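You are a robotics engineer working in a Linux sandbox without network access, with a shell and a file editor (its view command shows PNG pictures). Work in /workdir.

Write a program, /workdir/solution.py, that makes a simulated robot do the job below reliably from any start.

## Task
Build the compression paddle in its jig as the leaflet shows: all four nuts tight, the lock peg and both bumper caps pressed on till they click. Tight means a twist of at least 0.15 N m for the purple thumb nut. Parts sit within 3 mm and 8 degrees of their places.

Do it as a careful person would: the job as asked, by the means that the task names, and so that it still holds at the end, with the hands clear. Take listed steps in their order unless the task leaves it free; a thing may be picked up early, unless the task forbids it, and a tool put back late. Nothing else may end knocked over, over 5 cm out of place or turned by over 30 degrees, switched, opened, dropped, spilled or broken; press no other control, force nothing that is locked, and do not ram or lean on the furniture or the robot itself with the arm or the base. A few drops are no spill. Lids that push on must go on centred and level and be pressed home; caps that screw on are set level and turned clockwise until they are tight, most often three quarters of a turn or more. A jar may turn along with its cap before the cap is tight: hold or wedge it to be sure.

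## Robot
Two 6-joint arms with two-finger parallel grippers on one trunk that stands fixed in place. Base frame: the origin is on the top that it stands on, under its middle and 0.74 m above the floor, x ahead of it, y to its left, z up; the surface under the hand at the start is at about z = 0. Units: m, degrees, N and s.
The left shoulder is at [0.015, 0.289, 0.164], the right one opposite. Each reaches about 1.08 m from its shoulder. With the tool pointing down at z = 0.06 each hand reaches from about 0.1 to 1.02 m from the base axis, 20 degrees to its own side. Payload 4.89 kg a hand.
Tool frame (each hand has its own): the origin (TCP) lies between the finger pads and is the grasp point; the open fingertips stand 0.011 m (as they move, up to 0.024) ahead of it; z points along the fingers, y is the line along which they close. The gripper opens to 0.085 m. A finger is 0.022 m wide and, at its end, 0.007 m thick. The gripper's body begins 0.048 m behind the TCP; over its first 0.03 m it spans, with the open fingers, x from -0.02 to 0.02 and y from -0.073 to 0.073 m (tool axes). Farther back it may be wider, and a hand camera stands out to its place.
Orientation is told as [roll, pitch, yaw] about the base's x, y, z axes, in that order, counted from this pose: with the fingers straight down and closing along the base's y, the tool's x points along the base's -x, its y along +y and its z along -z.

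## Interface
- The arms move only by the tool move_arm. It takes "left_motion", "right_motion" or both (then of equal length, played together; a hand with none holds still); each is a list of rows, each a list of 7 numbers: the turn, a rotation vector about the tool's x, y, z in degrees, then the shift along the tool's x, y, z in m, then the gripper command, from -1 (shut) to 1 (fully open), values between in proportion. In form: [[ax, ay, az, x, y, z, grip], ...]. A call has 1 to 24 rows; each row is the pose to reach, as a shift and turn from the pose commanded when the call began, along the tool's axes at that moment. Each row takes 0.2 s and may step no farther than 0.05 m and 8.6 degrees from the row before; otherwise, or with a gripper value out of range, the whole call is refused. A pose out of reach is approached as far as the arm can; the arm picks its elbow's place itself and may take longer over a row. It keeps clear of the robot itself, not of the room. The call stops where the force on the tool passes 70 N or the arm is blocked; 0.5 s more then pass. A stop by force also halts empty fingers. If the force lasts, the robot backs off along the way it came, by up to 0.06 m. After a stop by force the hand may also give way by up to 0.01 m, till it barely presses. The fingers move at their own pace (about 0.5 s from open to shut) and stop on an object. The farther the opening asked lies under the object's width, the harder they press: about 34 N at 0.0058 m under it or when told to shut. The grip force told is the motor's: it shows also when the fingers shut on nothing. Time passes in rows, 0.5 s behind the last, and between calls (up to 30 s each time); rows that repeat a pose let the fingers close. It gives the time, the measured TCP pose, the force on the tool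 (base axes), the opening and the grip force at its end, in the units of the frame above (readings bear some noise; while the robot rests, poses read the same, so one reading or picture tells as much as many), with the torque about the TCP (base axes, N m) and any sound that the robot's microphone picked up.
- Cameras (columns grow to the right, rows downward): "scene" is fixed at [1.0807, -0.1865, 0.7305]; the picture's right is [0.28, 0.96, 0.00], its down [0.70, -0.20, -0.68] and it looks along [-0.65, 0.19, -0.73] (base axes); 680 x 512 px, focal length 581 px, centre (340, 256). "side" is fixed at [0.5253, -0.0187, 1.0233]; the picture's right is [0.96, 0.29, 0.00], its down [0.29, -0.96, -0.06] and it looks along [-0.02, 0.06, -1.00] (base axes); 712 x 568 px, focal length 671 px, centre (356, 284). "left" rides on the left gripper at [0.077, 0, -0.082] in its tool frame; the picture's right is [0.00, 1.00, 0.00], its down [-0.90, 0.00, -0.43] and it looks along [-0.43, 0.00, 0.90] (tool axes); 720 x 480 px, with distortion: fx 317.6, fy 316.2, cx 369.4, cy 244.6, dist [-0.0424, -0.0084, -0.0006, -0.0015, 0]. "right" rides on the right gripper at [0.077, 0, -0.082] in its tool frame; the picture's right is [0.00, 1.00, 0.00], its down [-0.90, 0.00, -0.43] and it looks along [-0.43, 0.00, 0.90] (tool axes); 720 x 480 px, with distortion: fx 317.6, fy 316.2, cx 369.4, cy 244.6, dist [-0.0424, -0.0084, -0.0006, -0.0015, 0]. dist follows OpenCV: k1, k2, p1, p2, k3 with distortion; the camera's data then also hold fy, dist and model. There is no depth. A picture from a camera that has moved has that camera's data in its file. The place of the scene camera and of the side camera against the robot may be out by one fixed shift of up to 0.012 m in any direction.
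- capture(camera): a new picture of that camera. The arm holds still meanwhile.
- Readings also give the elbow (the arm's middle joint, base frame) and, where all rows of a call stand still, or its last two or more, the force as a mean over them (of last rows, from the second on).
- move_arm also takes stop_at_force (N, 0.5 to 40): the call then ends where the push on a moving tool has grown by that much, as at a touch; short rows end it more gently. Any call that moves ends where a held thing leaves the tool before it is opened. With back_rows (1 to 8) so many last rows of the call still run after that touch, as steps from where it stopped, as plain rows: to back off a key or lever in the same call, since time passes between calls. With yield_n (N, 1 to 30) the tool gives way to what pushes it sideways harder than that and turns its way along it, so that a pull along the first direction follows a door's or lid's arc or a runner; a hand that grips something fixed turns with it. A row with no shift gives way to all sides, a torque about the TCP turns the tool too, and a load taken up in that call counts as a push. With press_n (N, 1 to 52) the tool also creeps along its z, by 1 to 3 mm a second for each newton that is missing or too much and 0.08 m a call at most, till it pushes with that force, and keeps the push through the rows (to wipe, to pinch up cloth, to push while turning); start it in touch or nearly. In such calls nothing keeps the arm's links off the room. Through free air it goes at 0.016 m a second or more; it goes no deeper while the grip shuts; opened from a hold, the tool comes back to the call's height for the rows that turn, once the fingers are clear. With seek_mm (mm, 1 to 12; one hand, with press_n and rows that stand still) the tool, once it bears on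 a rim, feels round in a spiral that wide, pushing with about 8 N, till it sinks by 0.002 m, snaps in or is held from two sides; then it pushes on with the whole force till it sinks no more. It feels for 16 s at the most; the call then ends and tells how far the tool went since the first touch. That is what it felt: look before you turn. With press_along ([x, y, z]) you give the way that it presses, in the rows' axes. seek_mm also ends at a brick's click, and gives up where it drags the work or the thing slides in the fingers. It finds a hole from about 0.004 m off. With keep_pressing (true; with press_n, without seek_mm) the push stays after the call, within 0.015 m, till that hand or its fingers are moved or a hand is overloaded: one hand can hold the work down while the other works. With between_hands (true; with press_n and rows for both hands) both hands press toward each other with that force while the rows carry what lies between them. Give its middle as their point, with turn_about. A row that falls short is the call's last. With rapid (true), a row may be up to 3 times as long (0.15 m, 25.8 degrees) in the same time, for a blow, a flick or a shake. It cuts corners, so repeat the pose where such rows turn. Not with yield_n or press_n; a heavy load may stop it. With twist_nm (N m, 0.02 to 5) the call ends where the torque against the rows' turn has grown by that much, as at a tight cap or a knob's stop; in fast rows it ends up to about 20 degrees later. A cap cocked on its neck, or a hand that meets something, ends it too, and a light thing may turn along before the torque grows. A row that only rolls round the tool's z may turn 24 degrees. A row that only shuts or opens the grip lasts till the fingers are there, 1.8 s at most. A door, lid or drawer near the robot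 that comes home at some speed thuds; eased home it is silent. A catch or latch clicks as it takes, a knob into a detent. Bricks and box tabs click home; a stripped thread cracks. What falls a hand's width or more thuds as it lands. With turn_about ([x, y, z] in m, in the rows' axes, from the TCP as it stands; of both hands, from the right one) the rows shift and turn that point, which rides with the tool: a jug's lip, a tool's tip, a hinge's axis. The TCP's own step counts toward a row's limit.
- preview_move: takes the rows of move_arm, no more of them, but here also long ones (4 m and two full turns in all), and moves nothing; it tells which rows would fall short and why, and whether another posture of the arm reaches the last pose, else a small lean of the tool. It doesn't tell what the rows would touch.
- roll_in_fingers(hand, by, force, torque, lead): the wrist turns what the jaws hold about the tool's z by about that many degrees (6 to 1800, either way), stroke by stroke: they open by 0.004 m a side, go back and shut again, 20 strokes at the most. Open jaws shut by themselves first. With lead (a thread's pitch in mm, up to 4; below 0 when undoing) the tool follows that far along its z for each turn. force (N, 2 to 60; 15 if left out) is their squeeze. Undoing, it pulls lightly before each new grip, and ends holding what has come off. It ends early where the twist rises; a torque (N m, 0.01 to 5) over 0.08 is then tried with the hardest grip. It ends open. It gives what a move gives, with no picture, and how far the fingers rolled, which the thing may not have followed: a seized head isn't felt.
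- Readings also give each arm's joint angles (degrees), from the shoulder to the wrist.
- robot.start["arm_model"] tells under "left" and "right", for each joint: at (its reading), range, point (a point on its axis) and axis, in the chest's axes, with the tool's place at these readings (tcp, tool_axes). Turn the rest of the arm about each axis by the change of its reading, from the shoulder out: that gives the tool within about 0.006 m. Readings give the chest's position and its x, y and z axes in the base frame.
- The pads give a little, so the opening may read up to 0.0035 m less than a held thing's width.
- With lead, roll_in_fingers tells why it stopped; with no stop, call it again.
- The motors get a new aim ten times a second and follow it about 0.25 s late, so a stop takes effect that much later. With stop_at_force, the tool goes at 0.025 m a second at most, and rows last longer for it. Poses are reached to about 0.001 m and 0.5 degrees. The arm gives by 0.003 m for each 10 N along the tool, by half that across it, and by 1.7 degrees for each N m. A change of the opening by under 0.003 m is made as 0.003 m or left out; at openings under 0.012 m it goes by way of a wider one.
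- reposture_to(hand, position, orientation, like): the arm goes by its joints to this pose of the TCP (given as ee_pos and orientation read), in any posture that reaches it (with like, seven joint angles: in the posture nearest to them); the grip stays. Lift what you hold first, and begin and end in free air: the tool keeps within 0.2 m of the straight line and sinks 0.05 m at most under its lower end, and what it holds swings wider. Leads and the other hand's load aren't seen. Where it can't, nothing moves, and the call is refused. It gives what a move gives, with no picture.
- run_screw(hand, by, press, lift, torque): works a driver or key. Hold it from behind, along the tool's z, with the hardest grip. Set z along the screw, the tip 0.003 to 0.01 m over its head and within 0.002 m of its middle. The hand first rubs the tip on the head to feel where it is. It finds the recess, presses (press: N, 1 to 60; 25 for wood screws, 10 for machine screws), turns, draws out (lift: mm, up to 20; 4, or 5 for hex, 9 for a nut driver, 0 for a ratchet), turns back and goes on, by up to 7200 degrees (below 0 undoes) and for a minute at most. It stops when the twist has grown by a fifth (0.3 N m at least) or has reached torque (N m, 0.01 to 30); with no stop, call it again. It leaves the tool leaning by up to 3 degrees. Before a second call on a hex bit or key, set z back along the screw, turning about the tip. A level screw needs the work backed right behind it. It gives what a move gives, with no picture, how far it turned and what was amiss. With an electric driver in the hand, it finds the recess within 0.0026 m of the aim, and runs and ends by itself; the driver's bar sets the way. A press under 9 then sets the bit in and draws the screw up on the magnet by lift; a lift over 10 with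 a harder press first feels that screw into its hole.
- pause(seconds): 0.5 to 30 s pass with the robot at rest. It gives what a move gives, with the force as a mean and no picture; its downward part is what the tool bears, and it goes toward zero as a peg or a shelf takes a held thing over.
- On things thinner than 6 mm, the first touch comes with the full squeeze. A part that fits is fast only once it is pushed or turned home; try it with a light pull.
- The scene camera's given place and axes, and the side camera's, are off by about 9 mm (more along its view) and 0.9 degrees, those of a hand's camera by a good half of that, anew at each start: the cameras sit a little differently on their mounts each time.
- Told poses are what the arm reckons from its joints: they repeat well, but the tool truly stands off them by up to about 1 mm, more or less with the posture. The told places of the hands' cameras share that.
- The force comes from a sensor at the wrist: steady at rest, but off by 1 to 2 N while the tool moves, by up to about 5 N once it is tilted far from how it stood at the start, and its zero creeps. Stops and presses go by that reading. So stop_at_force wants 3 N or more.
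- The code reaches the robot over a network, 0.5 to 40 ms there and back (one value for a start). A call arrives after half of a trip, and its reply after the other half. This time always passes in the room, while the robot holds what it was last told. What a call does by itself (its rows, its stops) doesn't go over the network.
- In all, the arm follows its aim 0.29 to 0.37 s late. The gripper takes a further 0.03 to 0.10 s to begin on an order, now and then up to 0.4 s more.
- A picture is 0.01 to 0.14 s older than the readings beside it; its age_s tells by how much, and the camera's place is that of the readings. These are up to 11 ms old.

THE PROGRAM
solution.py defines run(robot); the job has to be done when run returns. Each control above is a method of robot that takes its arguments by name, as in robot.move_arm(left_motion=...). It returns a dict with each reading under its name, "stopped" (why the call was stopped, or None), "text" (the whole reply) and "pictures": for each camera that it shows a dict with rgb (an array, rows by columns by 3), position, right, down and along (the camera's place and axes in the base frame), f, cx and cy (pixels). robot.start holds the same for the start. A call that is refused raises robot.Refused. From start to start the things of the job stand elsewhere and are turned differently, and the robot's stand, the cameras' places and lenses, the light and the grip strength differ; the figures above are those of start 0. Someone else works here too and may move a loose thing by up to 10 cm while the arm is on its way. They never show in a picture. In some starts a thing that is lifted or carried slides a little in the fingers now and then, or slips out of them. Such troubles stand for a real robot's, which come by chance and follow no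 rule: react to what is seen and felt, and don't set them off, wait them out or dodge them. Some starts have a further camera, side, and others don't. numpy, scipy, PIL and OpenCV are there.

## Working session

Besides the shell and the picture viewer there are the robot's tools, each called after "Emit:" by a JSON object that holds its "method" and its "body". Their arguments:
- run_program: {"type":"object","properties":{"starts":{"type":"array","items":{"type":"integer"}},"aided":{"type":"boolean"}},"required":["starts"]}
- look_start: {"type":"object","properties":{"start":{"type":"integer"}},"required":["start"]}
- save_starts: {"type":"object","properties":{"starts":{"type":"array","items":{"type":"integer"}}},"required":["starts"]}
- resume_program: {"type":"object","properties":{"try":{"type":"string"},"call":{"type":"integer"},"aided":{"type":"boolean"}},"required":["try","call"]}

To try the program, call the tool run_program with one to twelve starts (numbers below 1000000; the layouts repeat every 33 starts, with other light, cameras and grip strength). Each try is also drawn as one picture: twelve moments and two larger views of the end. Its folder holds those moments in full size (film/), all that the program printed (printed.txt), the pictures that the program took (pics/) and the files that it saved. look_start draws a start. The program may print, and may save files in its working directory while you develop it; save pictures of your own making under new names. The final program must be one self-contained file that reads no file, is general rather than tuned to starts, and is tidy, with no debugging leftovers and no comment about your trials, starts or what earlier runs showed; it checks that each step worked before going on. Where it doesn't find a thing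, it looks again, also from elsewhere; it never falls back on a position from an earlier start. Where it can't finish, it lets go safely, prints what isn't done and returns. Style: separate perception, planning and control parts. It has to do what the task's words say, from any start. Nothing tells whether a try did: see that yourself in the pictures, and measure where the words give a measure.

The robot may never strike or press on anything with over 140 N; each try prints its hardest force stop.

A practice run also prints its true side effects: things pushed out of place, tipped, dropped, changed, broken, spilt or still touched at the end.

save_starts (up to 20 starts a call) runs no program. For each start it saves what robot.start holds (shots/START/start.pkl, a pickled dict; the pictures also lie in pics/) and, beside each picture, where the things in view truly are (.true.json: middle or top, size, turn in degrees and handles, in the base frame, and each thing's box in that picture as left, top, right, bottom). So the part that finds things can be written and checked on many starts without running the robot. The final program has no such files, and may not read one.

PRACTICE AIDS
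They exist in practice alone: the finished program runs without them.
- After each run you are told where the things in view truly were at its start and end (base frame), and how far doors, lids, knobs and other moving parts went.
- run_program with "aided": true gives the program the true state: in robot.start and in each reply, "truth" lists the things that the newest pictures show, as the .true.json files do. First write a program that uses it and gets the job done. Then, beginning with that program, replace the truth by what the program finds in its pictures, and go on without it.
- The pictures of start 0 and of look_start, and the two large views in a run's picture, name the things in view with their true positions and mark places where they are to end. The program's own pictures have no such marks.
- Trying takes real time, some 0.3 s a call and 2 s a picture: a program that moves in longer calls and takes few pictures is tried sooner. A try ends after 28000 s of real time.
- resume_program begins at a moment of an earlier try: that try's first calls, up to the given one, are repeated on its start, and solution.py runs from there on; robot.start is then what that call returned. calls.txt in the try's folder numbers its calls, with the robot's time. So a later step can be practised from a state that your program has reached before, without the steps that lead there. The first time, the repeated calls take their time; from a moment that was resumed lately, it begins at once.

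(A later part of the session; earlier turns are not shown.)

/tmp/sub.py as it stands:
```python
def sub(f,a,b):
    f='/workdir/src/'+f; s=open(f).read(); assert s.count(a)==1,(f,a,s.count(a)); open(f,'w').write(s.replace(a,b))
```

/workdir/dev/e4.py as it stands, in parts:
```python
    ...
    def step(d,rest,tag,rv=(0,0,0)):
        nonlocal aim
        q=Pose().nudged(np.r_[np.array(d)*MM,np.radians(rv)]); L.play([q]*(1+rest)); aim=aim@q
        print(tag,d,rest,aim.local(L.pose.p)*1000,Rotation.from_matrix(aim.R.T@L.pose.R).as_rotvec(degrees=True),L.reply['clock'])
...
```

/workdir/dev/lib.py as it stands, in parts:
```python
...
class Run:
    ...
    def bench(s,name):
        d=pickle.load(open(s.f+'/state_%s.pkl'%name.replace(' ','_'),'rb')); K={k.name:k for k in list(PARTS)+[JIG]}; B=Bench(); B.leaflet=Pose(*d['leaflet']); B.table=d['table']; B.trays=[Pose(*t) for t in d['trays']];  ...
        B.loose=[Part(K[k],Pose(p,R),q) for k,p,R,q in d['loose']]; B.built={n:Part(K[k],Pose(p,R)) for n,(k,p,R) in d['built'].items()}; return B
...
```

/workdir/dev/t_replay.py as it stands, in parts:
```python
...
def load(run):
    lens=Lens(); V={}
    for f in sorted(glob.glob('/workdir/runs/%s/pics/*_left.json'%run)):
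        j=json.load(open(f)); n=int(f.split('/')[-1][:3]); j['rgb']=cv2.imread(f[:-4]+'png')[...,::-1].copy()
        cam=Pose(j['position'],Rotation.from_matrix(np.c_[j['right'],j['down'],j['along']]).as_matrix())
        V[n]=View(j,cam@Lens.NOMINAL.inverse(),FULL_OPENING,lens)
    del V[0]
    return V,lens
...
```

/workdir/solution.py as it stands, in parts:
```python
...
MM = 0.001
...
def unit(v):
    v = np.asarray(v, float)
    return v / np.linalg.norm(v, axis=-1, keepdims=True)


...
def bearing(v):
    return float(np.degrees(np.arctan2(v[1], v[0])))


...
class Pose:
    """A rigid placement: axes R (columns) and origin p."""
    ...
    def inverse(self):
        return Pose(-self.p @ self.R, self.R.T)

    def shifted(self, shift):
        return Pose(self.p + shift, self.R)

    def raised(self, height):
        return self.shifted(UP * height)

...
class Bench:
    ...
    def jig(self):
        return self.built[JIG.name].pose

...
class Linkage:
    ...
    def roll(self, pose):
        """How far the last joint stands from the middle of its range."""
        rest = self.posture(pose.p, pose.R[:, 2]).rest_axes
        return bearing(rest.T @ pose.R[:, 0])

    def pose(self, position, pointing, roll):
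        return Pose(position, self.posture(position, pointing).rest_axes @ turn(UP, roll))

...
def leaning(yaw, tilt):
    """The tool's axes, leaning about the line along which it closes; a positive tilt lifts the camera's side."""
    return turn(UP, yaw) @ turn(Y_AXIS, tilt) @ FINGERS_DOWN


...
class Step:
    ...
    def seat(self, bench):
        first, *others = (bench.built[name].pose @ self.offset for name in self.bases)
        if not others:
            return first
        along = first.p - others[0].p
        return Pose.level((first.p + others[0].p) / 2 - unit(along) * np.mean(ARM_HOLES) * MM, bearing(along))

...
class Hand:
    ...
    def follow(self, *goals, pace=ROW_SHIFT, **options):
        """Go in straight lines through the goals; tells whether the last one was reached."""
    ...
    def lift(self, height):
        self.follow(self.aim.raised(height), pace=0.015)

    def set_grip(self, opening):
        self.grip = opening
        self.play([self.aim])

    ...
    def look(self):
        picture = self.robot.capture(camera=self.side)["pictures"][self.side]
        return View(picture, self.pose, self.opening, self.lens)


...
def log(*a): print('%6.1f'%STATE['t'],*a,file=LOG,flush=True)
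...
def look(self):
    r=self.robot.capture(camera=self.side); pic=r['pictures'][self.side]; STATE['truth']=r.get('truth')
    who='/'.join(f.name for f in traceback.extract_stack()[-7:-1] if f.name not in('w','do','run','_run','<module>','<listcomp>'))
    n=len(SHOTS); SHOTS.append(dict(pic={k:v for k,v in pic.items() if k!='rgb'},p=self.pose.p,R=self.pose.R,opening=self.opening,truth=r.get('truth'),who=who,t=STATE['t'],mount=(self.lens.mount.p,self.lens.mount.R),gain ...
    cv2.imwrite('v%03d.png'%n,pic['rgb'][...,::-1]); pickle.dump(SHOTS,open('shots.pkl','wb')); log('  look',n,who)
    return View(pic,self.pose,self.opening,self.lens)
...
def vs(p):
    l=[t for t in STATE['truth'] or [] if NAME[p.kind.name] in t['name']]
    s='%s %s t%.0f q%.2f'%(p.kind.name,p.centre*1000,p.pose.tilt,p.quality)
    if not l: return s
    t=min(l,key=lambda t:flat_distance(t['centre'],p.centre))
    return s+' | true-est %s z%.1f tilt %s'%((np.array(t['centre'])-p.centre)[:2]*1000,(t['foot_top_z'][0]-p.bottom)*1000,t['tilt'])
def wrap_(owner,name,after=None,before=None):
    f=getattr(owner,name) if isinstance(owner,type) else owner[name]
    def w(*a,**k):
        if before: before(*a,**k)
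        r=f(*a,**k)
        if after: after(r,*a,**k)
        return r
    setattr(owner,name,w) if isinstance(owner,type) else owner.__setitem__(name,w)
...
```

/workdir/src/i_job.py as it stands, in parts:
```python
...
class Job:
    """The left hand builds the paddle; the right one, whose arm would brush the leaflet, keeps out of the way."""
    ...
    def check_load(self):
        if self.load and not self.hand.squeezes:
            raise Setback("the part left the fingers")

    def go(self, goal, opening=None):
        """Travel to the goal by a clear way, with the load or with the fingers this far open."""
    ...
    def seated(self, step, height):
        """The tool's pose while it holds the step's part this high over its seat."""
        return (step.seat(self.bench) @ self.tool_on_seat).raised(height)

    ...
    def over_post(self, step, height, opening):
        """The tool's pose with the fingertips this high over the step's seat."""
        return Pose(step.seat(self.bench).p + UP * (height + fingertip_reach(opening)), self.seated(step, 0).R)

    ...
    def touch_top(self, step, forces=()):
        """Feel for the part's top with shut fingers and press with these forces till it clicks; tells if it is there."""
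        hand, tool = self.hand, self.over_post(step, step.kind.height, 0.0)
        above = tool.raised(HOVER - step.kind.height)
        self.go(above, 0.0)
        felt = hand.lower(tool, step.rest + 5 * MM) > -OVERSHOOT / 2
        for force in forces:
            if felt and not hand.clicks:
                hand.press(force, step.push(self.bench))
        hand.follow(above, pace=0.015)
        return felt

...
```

```bash
cd /workdir && python - <<'E'
import sys; sys.path.insert(0,'/tmp')
from sub import sub
sub('i_job.py','''"""Feel for the part's top with shut fingers and press with these forces till it clicks; tells if it is there."""''','''"""Feel for the part's top with shut fingers and press it till it clicks; tells whether it is there."""''')
E
cat > dev/inject.py <<'E'
S=int(os.getcwd().split('start')[-1])
FAULTS={1000:{'lock peg':'cock','left cap':'nopress'},1033:{'lock peg':'off','right cap':'nopress','left nut on the block':'drop'},
 1004:{'lock peg':'drop','yellow pin':'drop'},1005:{'lock peg':'cock','left cap':'drop','right nut on the cup':'leave'},
 1007:{'lock peg':'fall','red pin':'leave'},1008:{'lock peg':'leave','right cap':'leave','right nut on the cup':'drop'},
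 1010:{'lock peg':'fall','right cap':'drop'},1011:{'lock peg':'drop','red pin':'drop'}}.get(S,{})
_ins,_tt,_seated=Job.insert,Job.touch_top,Job.seated
def insert(j,step,transfer):
    f=FAULTS.get(step.name); h=j.hand
    if f in('drop','fall','off','leave'):
        del FAULTS[step.name]; log('INJECT',f)
        j.tool_on_seat=step.seat(j.bench).inverse()@transfer.goal@j.load.pose.inverse()
        if f=='drop':
            p=j.seated(step,0.035); j.go(p.shifted(unit((j.bench.jig.p-p.p)*(1,1,0))*0.025)); h.set_grip(j.grasp.opening); j.check_load()
        if f in('off','fall'):
            j.load.pose=j.load.pose.shifted([(2.0 if f=='off' else 4.0)*MM*(1 if S%2 else -1),0,0])
        if f=='leave':
            _lo=h.lower
            def lo(g,s):
                del h.lower; _lo(g,s); h.set_grip(j.grasp.opening); return 0.02
            h.lower=lo
    return _ins(j,step,transfer)
def touch_top(j,step,forces=()):
    f=FAULTS.get(step.name); h=j.hand
    if forces and f in('cock','nopress'):
        del FAULTS[step.name]; log('INJECT',f)
        if f=='nopress': return _tt(j,step,())
        t=j.over_post(step,step.rest+0.024,0.0); d=j.bench.jig.R[:,1]*(1 if S%2 else -1)
        t=Pose(t.p,leaning(bearing(d)+(0 if abs(h.arm.roll(Pose(t.p,leaning(bearing(d),0))))<120 else 180),0))
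        j.go(t.shifted(-d*0.026).raised(0.03),0.0); h.follow(t.shifted(-d*0.026)); h.follow(t.shifted(-d*0.013),pace=0.002); h.follow(t.shifted(-d*0.026)); h.lift(0.03)
        h.look(); log('cocked',vs(j.bench.built[step.name]))
    return _tt(j,step,forces)
Job.insert,Job.touch_top=insert,touch_top
wrap_(Job,'straighten',after=lambda r,j,s:(j.hand.look(),log('straightened',vs(j.bench.built[s.name]))))
E
dev/x.sh dev/inject.py
```

```text
(no output)
```

Emit:
{"method": "run_program", "body": {"starts": [1000,1033,1004,1005,1007,1008,1010,1011], "aided": true}}

```text
start 1000: the program ran to its end; ended at 2084 s after 709 calls; force stops 0; side effects: none; picture: runs/034_start1000/film.png
truly, at the start (base frame, m): black paddle jig middle [0.354, -0.056, 0.018], turned 135.0 degrees; grey carrier block middle [0.482, -0.301, 0.027], turned 136.0 degrees; clear spot cup middle [0.137, 0.085, 0.027], turned 127.0 degrees; silver side arm middle [0.522, -0.239, 0.014], turned -134.0 degrees; red coding pin middle [0.453, 0.084, 0.012], turned -33.0 degrees; silver side arm middle [0.562, -0.197, 0.014], turned -134.0 degrees; yellow coding pin middle [0.665, -0.16, 0.016], turned -60.0 degrees; purple thumb nut middle [0.262, 0.098, 0.011], turned 127.0 degrees; purple thumb nut middle [0.214, 0.121, 0.011], turned 77.0 degrees; purple thumb nut middle [0.316, 0.139, 0.011], turned 127.0 degrees; purple thumb nut middle [0.15, 0.188, 0.011], turned 76.0 degrees; teal bumper cap middle [0.746, -0.252, 0.007], turned 131.0 degrees; teal bumper cap middle [0.51, 0.027, 0.007], turned -123.0 degrees; steel lock peg middle [0.265, 0.224, 0.013], turned -33.0 degrees; paddle leaflet middle [0.181, -0.245, 0.133], turned 130.0 degrees; paddle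 arm tray middle [0.55, -0.231, 0.006], turned 136.0 degrees
truly, at the end (base frame, m): black paddle jig middle [0.353, -0.056, 0.018], turned 135.0 degrees; grey carrier block middle [0.313, -0.097, 0.033], turned 135.0 degrees; clear spot cup middle [0.385, -0.028, 0.033], turned -45.0 degrees; silver side arm middle [0.402, -0.094, 0.048], turned 134.0 degrees; red coding pin middle [0.334, -0.118, 0.039], turned -162.0 degrees; silver side arm middle [0.317, -0.01, 0.048], turned 133.0 degrees; yellow coding pin middle [0.292, -0.076, 0.039], turned -15.0 degrees; purple thumb nut middle [0.356, -0.139, 0.057], turned -144.0 degrees; purple thumb nut middle [0.427, -0.07, 0.057], turned 169.0 degrees; purple thumb nut middle [0.271, -0.055, 0.057], turned -159.0 degrees; purple thumb nut middle [0.342, 0.015, 0.057], turned 59.0 degrees; teal bumper cap middle [0.366, 0.036, 0.057], turned 85.0 degrees; teal bumper cap middle [0.451, -0.046, 0.057], turned -161.0 degrees; steel lock peg middle [0.313, -0.097, 0.053], turned 36.0 degrees; paddle leaflet middle [0.181, -0.245, 0.133], turned 130.0 degrees; paddle cup tray middle [0.202, 0.135, 0.006], turned 127.0 degrees
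91 cup: the part does not go in
93 cup: the part left the fingers
464 cup: the part does not go in
718 cup: the part does not go in
1700 red pin: the part left the fingers
1879 lock peg: the part does not click
1978 left cap: the part does not click
2084 The paddle is built.

start 1033: the program ran to its end; ended at 2129 s after 810 calls; force stops 0; side effects: none; picture: runs/034_start1033/film.png
truly, at the start (base frame, m): black paddle jig middle [0.354, -0.056, 0.018], turned 135.0 degrees; grey carrier block middle [0.482, -0.301, 0.027], turned 136.0 degrees; clear spot cup middle [0.137, 0.085, 0.027], turned 127.0 degrees; silver side arm middle [0.522, -0.239, 0.014], turned -134.0 degrees; red coding pin middle [0.453, 0.084, 0.012], turned -33.0 degrees; silver side arm middle [0.562, -0.197, 0.014], turned -134.0 degrees; yellow coding pin middle [0.665, -0.16, 0.016], turned -60.0 degrees; purple thumb nut middle [0.262, 0.098, 0.011], turned 127.0 degrees; purple thumb nut middle [0.214, 0.121, 0.011], turned 77.0 degrees; purple thumb nut middle [0.316, 0.139, 0.011], turned 127.0 degrees; purple thumb nut middle [0.15, 0.188, 0.011], turned 76.0 degrees; teal bumper cap middle [0.746, -0.252, 0.007], turned 131.0 degrees; teal bumper cap middle [0.51, 0.027, 0.007], turned -123.0 degrees; steel lock peg middle [0.265, 0.224, 0.013], turned -33.0 degrees; paddle leaflet middle [0.181, -0.245, 0.133], turned 130.0 degrees; paddle arm tray middle [0.55, -0.231, 0.006], turned 136.0 degrees
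truly, at the end (base frame, m): black paddle jig middle [0.354, -0.056, 0.018], turned 135.0 degrees; grey carrier block middle [0.313, -0.097, 0.033], turned 135.0 degrees; clear spot cup middle [0.385, -0.027, 0.033], turned 135.0 degrees; silver side arm middle [0.317, -0.01, 0.048], turned 134.0 degrees; red coding pin middle [0.453, 0.084, 0.012], turned -33.0 degrees; silver side arm middle [0.403, -0.094, 0.048], turned 134.0 degrees; yellow coding pin middle [0.665, -0.16, 0.016], turned -60.0 degrees; purple thumb nut middle [0.39, -0.117, 0.02], turned 127.0 degrees; purple thumb nut middle [0.27, -0.055, 0.057], turned 18.0 degrees; purple thumb nut middle [0.356, -0.139, 0.057], turned 107.0 degrees; purple thumb nut middle [0.427, -0.069, 0.057], turned 66.0 degrees; teal bumper cap middle [0.746, -0.252, 0.007], turned 131.0 degrees; teal bumper cap middle [0.51, 0.027, 0.007], turned -123.0 degrees; steel lock peg middle [0.264, 0.222, 0.013], turned -106.0 degrees; paddle leaflet middle [0.181, -0.245, 0.133], turned 130.0 degrees; paddle cup tray middle [0.202, 0.135, 0.006], turned 127.0 degrees
140 left arm: the fingers missed the part
246 left nut on the block: the part left the fingers
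1003 right nut on the cup: no nut was found
1161 right nut on the cup: no nut was found
1308 right nut on the cup: no nut was found
1485 right nut on the cup: no nut was found
1633 right nut on the cup: no nut was found
1786 right nut on the cup: no nut was found
1963 right nut on the cup: no nut was found
2122 right nut on the cup: no nut was found
2122 Stopping: the right nut on the cup did not succeed in 8 attempts
2129 Not done: right nut on the cup, yellow pin, red pin, lock peg, left cap, right cap

start 1004: the program ran to its end; ended at 1194 s after 284 calls; force stops 0; side effects: none; picture: runs/034_start1004/film.png
truly, at the start (base frame, m): black paddle jig middle [0.354, -0.056, 0.018], turned 135.0 degrees; grey carrier block middle [0.454, -0.3, 0.027], turned 137.0 degrees; clear spot cup middle [0.087, 0.122, 0.027], turned 121.0 degrees; silver side arm middle [0.492, -0.237, 0.014], turned -133.0 degrees; red coding pin middle [0.377, 0.09, 0.012], turned 153.0 degrees; silver side arm middle [0.531, -0.194, 0.014], turned -133.0 degrees; yellow coding pin middle [0.574, -0.159, 0.016], turned -120.0 degrees; purple thumb nut middle [0.238, 0.088, 0.011], turned 131.0 degrees; purple thumb nut middle [0.164, 0.197, 0.011], turned 99.0 degrees; purple thumb nut middle [0.29, 0.133, 0.011], turned 131.0 degrees; purple thumb nut middle [0.273, 0.175, 0.011], turned 174.0 degrees; teal bumper cap middle [0.707, -0.296, 0.007], turned -130.0 degrees; teal bumper cap middle [0.502, 0.021, 0.007], turned -131.0 degrees; steel lock peg middle [0.203, 0.27, 0.013], turned -141.0 degrees; paddle leaflet middle [0.171, -0.249, 0.133], turned 133.0 degrees; paddle arm tray middle [0.521, -0.228, 0.006], turned 137.0 degrees
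truly, at the end (base frame, m): black paddle jig middle [0.354, -0.056, 0.018], turned 135.0 degrees; grey carrier block middle [0.313, -0.097, 0.033], turned 136.0 degrees; clear spot cup middle [0.384, -0.027, 0.033], turned -45.0 degrees; silver side arm middle [0.402, -0.093, 0.048], turned 135.0 degrees; red coding pin middle [0.377, 0.09, 0.012], turned 153.0 degrees; silver side arm middle [0.317, -0.009, 0.048], turned 134.0 degrees; yellow coding pin middle [0.33, -0.053, 0.016], turned 136.0 degrees; purple thumb nut middle [0.356, -0.139, 0.057], turned -140.0 degrees; purple thumb nut middle [0.342, 0.015, 0.057], turned 64.0 degrees; purple thumb nut middle [0.271, -0.055, 0.057], turned -138.0 degrees; purple thumb nut middle [0.427, -0.07, 0.057], turned -101.0 degrees; teal bumper cap middle [0.707, -0.296, 0.007], turned -130.0 degrees; teal bumper cap middle [0.502, 0.021, 0.007], turned -131.0 degrees; steel lock peg middle [0.204, 0.268, 0.013], turned -69.0 degrees; paddle leaflet middle [0.171, -0.249, 0.133], turned 133.0 degrees; paddle arm tray middle [0.521, -0.228, 0.006], turned 137.0 degrees
1026 yellow pin: the part left the fingers
1037 yellow pin: there is no room to take the part
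1055 yellow pin: there is no room to take the part
1098 yellow pin: there is no room to take the part
1115 yellow pin: there is no room to take the part
1133 yellow pin: there is no room to take the part
1172 yellow pin: there is no room to take the part
1188 yellow pin: there is no room to take the part
1188 Stopping: the yellow pin did not succeed in 8 attempts
1194 Not done: yellow pin, red pin, lock peg, left cap, right cap

start 1005: the program ran to its end; ended at 1610 s after 534 calls; force stops 0; side effects: none; picture: runs/034_start1005/film.png
truly, at the start (base frame, m): black paddle jig middle [0.353, -0.08, 0.018], turned 128.0 degrees; grey carrier block middle [0.468, -0.295, 0.027], turned 135.0 degrees; clear spot cup middle [0.103, 0.109, 0.027], turned -98.0 degrees; silver side arm middle [0.508, -0.234, 0.014], turned -135.0 degrees; red coding pin middle [0.442, 0.021, 0.012], turned -19.0 degrees; silver side arm middle [0.549, -0.193, 0.014], turned -135.0 degrees; yellow coding pin middle [0.405, 0.06, 0.012], turned 117.0 degrees; purple thumb nut middle [0.248, 0.098, 0.011], turned 135.0 degrees; purple thumb nut middle [0.197, 0.252, 0.011], turned 64.0 degrees; purple thumb nut middle [0.296, 0.146, 0.011], turned 135.0 degrees; purple thumb nut middle [0.266, 0.262, 0.007], turned -19.0 degrees; teal bumper cap middle [0.698, -0.262, 0.007], turned -88.0 degrees; teal bumper cap middle [0.618, -0.133, 0.011], turned -91.0 degrees; steel lock peg middle [0.164, 0.199, 0.013], turned 141.0 degrees; paddle leaflet middle [0.181, -0.261, 0.133], turned 132.0 degrees; paddle arm tray middle [0.537, -0.226, 0.006], turned 135.0 degrees
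truly, at the end (base frame, m): black paddle jig middle [0.353, -0.08, 0.018], turned 128.0 degrees; grey carrier block middle [0.307, -0.114, 0.033], turned 128.0 degrees; clear spot cup middle [0.387, -0.054, 0.033], turned -53.0 degrees; silver side arm middle [0.395, -0.124, 0.048], turned 127.0 degrees; red coding pin middle [0.325, -0.138, 0.039], turned -86.0 degrees; silver side arm middle [0.322, -0.028, 0.048], turned 127.0 degrees; yellow coding pin middle [0.288, -0.091, 0.039], turned 125.0 degrees; purple thumb nut middle [0.343, -0.162, 0.057], turned 99.0 degrees; purple thumb nut middle [0.35, -0.007, 0.057], turned 24.0 degrees; purple thumb nut middle [0.27, -0.067, 0.057], turned 86.0 degrees; purple thumb nut middle [0.423, -0.102, 0.057], turned -93.0 degrees; teal bumper cap middle [0.449, -0.082, 0.057], turned -126.0 degrees; teal bumper cap middle [0.38, -0.027, 0.022], turned -72.0 degrees; steel lock peg middle [0.306, -0.115, 0.053], turned -19.0 degrees; paddle leaflet middle [0.181, -0.261, 0.133], turned 132.0 degrees; paddle arm tray middle [0.537, -0.226, 0.006], turned 135.0 degrees
831 right nut on the cup: the part left the fingers
1182 lock peg: the part does not click
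1260 left cap: the part left the fingers
1334 right cap: there is no room to take the part
1350 right cap: there is no room to take the part
1394 right cap: there is no room to take the part
1432 right cap: there is no room to take the part
1501 right cap: there is no room to take the part
1520 right cap: there is no room to take the part
1562 right cap: there is no room to take the part
1605 right cap: there is no room to take the part
1605 Stopping: the right cap did not succeed in 8 attempts
1610 Not done: right cap

start 1007: the program ran to its end; ended at 4111 s after 1648 calls; force stops 0; side effects: none; picture: runs/034_start1007/film.png
truly, at the start (base frame, m): black paddle jig middle [0.354, -0.056, 0.018], turned 135.0 degrees; grey carrier block middle [0.457, -0.295, 0.027], turned 135.0 degrees; clear spot cup middle [0.086, 0.097, 0.027], turned 134.0 degrees; silver side arm middle [0.497, -0.233, 0.014], turned -135.0 degrees; red coding pin middle [0.474, 0.067, 0.012], turned 136.0 degrees; silver side arm middle [0.538, -0.192, 0.014], turned -135.0 degrees; yellow coding pin middle [0.6, -0.212, 0.016], turned 36.0 degrees; purple thumb nut middle [0.249, 0.09, 0.011], turned 137.0 degrees; purple thumb nut middle [0.143, 0.146, 0.011], turned -6.0 degrees; purple thumb nut middle [0.295, 0.14, 0.011], turned 137.0 degrees; purple thumb nut middle [0.228, 0.212, 0.011], turned 75.0 degrees; teal bumper cap middle [0.655, -0.367, 0.007], turned 142.0 degrees; teal bumper cap middle [0.618, -0.15, 0.011], turned 122.0 degrees; steel lock peg middle [0.187, 0.257, 0.013], turned 37.0 degrees; paddle leaflet middle [0.195, -0.268, 0.133], turned 129.0 degrees; paddle arm tray middle [0.526, -0.225, 0.006], turned 135.0 degrees
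truly, at the end (base frame, m): black paddle jig middle [0.354, -0.057, 0.018], turned 135.0 degrees; grey carrier block middle [0.314, -0.097, 0.033], turned 135.0 degrees; clear spot cup middle [0.385, -0.027, 0.033], turned 135.0 degrees; silver side arm middle [0.403, -0.093, 0.048], turned 135.0 degrees; red coding pin middle [0.335, -0.118, 0.039], turned -149.0 degrees; silver side arm middle [0.318, -0.009, 0.048], turned 135.0 degrees; yellow coding pin middle [0.292, -0.076, 0.039], turned 82.0 degrees; purple thumb nut middle [0.357, -0.139, 0.057], turned 111.0 degrees; purple thumb nut middle [0.428, -0.069, 0.057], turned -26.0 degrees; purple thumb nut middle [0.272, -0.055, 0.057], turned -177.0 degrees; purple thumb nut middle [0.343, 0.016, 0.057], turned 30.0 degrees; teal bumper cap middle [0.655, -0.367, 0.007], turned 142.0 degrees; teal bumper cap middle [0.618, -0.15, 0.011], turned 122.0 degrees; steel lock peg middle [0.304, -0.157, 0.015], turned -38.0 degrees; paddle leaflet middle [0.195, -0.268, 0.133], turned 129.0 degrees; paddle arm tray middle [0.526, -0.225, 0.006], turned 135.0 degrees
1021 red pin: the part left the fingers
1126 lock peg: the part does not click
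1645 lock peg: the part could not be taken
1962 lock peg: the part could not be taken
2356 lock peg: the part could not be taken
2852 lock peg: the part could not be taken
3299 lock peg: the part could not be taken
3734 lock peg: the part could not be taken
4104 lock peg: the part could not be taken
4104 Stopping: the lock peg did not succeed in 8 attempts
4111 Not done: lock peg, left cap, right cap

start 1008: the program ran to its end; ended at 5792 s after 2512 calls; force stops 0; side effects: none; picture: runs/034_start1008/film.png
truly, at the start (base frame, m): black paddle jig middle [0.418, -0.002, 0.018], turned -53.0 degrees; grey carrier block middle [0.505, -0.254, 0.027], turned 137.0 degrees; clear spot cup middle [0.182, 0.141, 0.027], turned -59.0 degrees; silver side arm middle [0.544, -0.191, 0.014], turned -133.0 degrees; red coding pin middle [0.664, -0.094, 0.016], turned 89.0 degrees; silver side arm middle [0.584, -0.149, 0.014], turned -133.0 degrees; yellow coding pin middle [0.516, 0.096, 0.012], turned 39.0 degrees; purple thumb nut middle [0.307, 0.137, 0.011], turned 137.0 degrees; purple thumb nut middle [0.291, 0.288, 0.011], turned 85.0 degrees; purple thumb nut middle [0.353, 0.187, 0.011], turned 137.0 degrees; purple thumb nut middle [0.229, 0.235, 0.011], turned 77.0 degrees; teal bumper cap middle [0.774, -0.225, 0.007], turned -97.0 degrees; teal bumper cap middle [0.632, -0.134, 0.011], turned 42.0 degrees; steel lock peg middle [0.201, 0.237, 0.013], turned -47.0 degrees; paddle arm tray middle [0.573, -0.183, 0.006], turned 137.0 degrees; paddle leaflet middle [0.208, -0.261, 0.133], turned 123.0 degrees
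truly, at the end (base frame, m): black paddle jig middle [0.418, -0.002, 0.018], turned -53.0 degrees; grey carrier block middle [0.463, 0.033, 0.033], turned 127.0 degrees; clear spot cup middle [0.384, -0.029, 0.033], turned -53.0 degrees; silver side arm middle [0.449, -0.055, 0.048], turned -52.0 degrees; red coding pin middle [0.664, -0.094, 0.016], turned 89.0 degrees; silver side arm middle [0.375, 0.04, 0.048], turned -52.0 degrees; yellow coding pin middle [0.516, 0.096, 0.012], turned 39.0 degrees; purple thumb nut middle [0.427, 0.08, 0.057], turned 123.0 degrees; purple thumb nut middle [0.42, -0.051, 0.045], turned 149.0 degrees; purple thumb nut middle [0.5, -0.015, 0.057], turned 163.0 degrees; purple thumb nut middle [0.347, 0.019, 0.057], turned 42.0 degrees; teal bumper cap middle [0.774, -0.225, 0.007], turned -97.0 degrees; teal bumper cap middle [0.632, -0.134, 0.011], turned 42.0 degrees; steel lock peg middle [0.201, 0.237, 0.013], turned -47.0 degrees; paddle leaflet middle [0.208, -0.261, 0.133], turned 123.0 degrees; paddle arm tray middle [0.573, -0.183, 0.006], turned 137.0 degrees
824 right nut on the cup: the part left the fingers
1077 right nut on the cup: no nut was found
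1675 right nut on the cup: no nut was found
2555 right nut on the cup: the part could not be taken
2935 right nut on the cup: no nut was found
3888 right nut on the cup: the part could not be taken
4856 right nut on the cup: the part could not be taken
5786 right nut on the cup: the part could not be taken
5786 Stopping: the right nut on the cup did not succeed in 8 attempts
5792 Not done: right nut on the cup, yellow pin, red pin, lock peg, left cap, right cap

start 1010: the program ran to its end; ended at 3722 s after 1533 calls; force stops 0; side effects: none; picture: runs/034_start1010/film.png
truly, at the start (base frame, m): black paddle jig middle [0.354, -0.056, 0.018], turned 135.0 degrees; grey carrier block middle [0.462, -0.3, 0.027], turned 132.0 degrees; clear spot cup middle [0.094, 0.082, 0.027], turned 132.0 degrees; silver side arm middle [0.506, -0.241, 0.014], turned -138.0 degrees; red coding pin middle [0.608, -0.063, 0.012], turned -117.0 degrees; silver side arm middle [0.549, -0.202, 0.014], turned -138.0 degrees; yellow coding pin middle [0.637, -0.18, 0.016], turned 38.0 degrees; purple thumb nut middle [0.24, 0.091, 0.011], turned 132.0 degrees; purple thumb nut middle [0.279, 0.246, 0.007], turned -126.0 degrees; purple thumb nut middle [0.29, 0.136, 0.011], turned 132.0 degrees; purple thumb nut middle [0.118, 0.173, 0.011], turned -161.0 degrees; teal bumper cap middle [0.608, -0.3, 0.011], turned -124.0 degrees; teal bumper cap middle [0.464, 0.035, 0.007], turned 5.0 degrees; steel lock peg middle [0.151, 0.216, 0.013], turned 57.0 degrees; paddle leaflet middle [0.177, -0.26, 0.133], turned 134.0 degrees; paddle arm tray middle [0.535, -0.235, 0.006], turned 132.0 degrees
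truly, at the end (base frame, m): black paddle jig middle [0.354, -0.056, 0.018], turned 135.0 degrees; grey carrier block middle [0.314, -0.097, 0.033], turned 135.0 degrees; clear spot cup middle [0.384, -0.027, 0.033], turned 135.0 degrees; silver side arm middle [0.402, -0.093, 0.048], turned 135.0 degrees; red coding pin middle [0.335, -0.118, 0.039], turned 153.0 degrees; silver side arm middle [0.317, -0.009, 0.048], turned 135.0 degrees; yellow coding pin middle [0.293, -0.075, 0.039], turned -37.0 degrees; purple thumb nut middle [0.356, -0.139, 0.057], turned 103.0 degrees; purple thumb nut middle [0.427, -0.069, 0.057], turned -67.0 degrees; purple thumb nut middle [0.271, -0.054, 0.057], turned 103.0 degrees; purple thumb nut middle [0.342, 0.016, 0.057], turned 79.0 degrees; teal bumper cap middle [0.608, -0.3, 0.011], turned -124.0 degrees; teal bumper cap middle [0.464, 0.035, 0.007], turned 5.0 degrees; steel lock peg middle [0.316, -0.025, 0.019], turned 8.0 degrees; paddle leaflet middle [0.177, -0.26, 0.133], turned 134.0 degrees; paddle cup tray middle [0.177, 0.124, 0.006], turned 132.0 degrees
1104 lock peg: the part does not click
1267 lock peg: no lock peg was found
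1903 lock peg: the part could not be taken
2536 lock peg: the part could not be taken
2542 lock peg: the arm did not get there
2691 lock peg: no lock peg was found
3302 lock peg: the part could not be taken
3718 lock peg: no lock peg was found
3718 Stopping: the lock peg did not succeed in 8 attempts
3722 Not done: lock peg, left cap, right cap

start 1011: the program ran to its end; ended at 1159 s after 296 calls; force stops 0; side effects: none; picture: runs/034_start1011/film.png
truly, at the start (base frame, m): black paddle jig middle [0.347, -0.08, 0.018], turned -50.0 degrees; grey carrier block middle [0.46, -0.31, 0.027], turned 134.0 degrees; clear spot cup middle [0.13, 0.05, 0.027], turned 133.0 degrees; silver side arm middle [0.501, -0.25, 0.014], turned -136.0 degrees; red coding pin middle [0.467, -0.015, 0.012], turned 17.0 degrees; silver side arm middle [0.543, -0.21, 0.014], turned -136.0 degrees; yellow coding pin middle [0.627, -0.171, 0.016], turned -104.0 degrees; purple thumb nut middle [0.253, 0.075, 0.011], turned 133.0 degrees; purple thumb nut middle [0.221, 0.241, 0.011], turned 63.0 degrees; purple thumb nut middle [0.303, 0.121, 0.011], turned 133.0 degrees; purple thumb nut middle [0.139, 0.161, 0.011], turned -23.0 degrees; teal bumper cap middle [0.722, -0.293, 0.007], turned 8.0 degrees; teal bumper cap middle [0.677, -0.14, 0.007], turned -173.0 degrees; steel lock peg middle [0.064, 0.121, 0.013], turned -136.0 degrees; paddle leaflet middle [0.174, -0.259, 0.133], turned 134.0 degrees; paddle arm tray middle [0.531, -0.243, 0.006], turned 134.0 degrees
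truly, at the end (base frame, m): black paddle jig middle [0.347, -0.08, 0.018], turned -50.0 degrees; grey carrier block middle [0.391, -0.044, 0.033], turned 130.0 degrees; clear spot cup middle [0.314, -0.108, 0.033], turned 129.0 degrees; silver side arm middle [0.303, -0.04, 0.048], turned -50.0 degrees; red coding pin middle [0.351, -0.059, 0.016], turned 149.0 degrees; silver side arm middle [0.379, -0.131, 0.048], turned -50.0 degrees; yellow coding pin middle [0.411, -0.067, 0.039], turned -5.0 degrees; purple thumb nut middle [0.353, 0.002, 0.057], turned 9.0 degrees; purple thumb nut middle [0.352, -0.154, 0.057], turned 15.0 degrees; purple thumb nut middle [0.43, -0.09, 0.057], turned 116.0 degrees; purple thumb nut middle [0.276, -0.061, 0.057], turned -62.0 degrees; teal bumper cap middle [0.722, -0.293, 0.007], turned 8.0 degrees; teal bumper cap middle [0.677, -0.14, 0.007], turned -173.0 degrees; steel lock peg middle [0.065, 0.12, 0.013], turned -64.0 degrees; paddle leaflet middle [0.174, -0.259, 0.133], turned 134.0 degrees; paddle cup tray middle [0.19, 0.106, 0.006], turned 133.0 degrees
996 red pin: the part left the fingers
1006 red pin: there is no room to take the part
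1024 red pin: there is no room to take the part
1066 red pin: there is no room to take the part
1082 red pin: there is no room to take the part
1100 red pin: there is no room to take the part
1136 red pin: there is no room to take the part
1151 red pin: there is no room to take the part
1151 Stopping: the red pin did not succeed in 8 attempts
1158 Not done: red pin, lock peg, left cap, right cap
```

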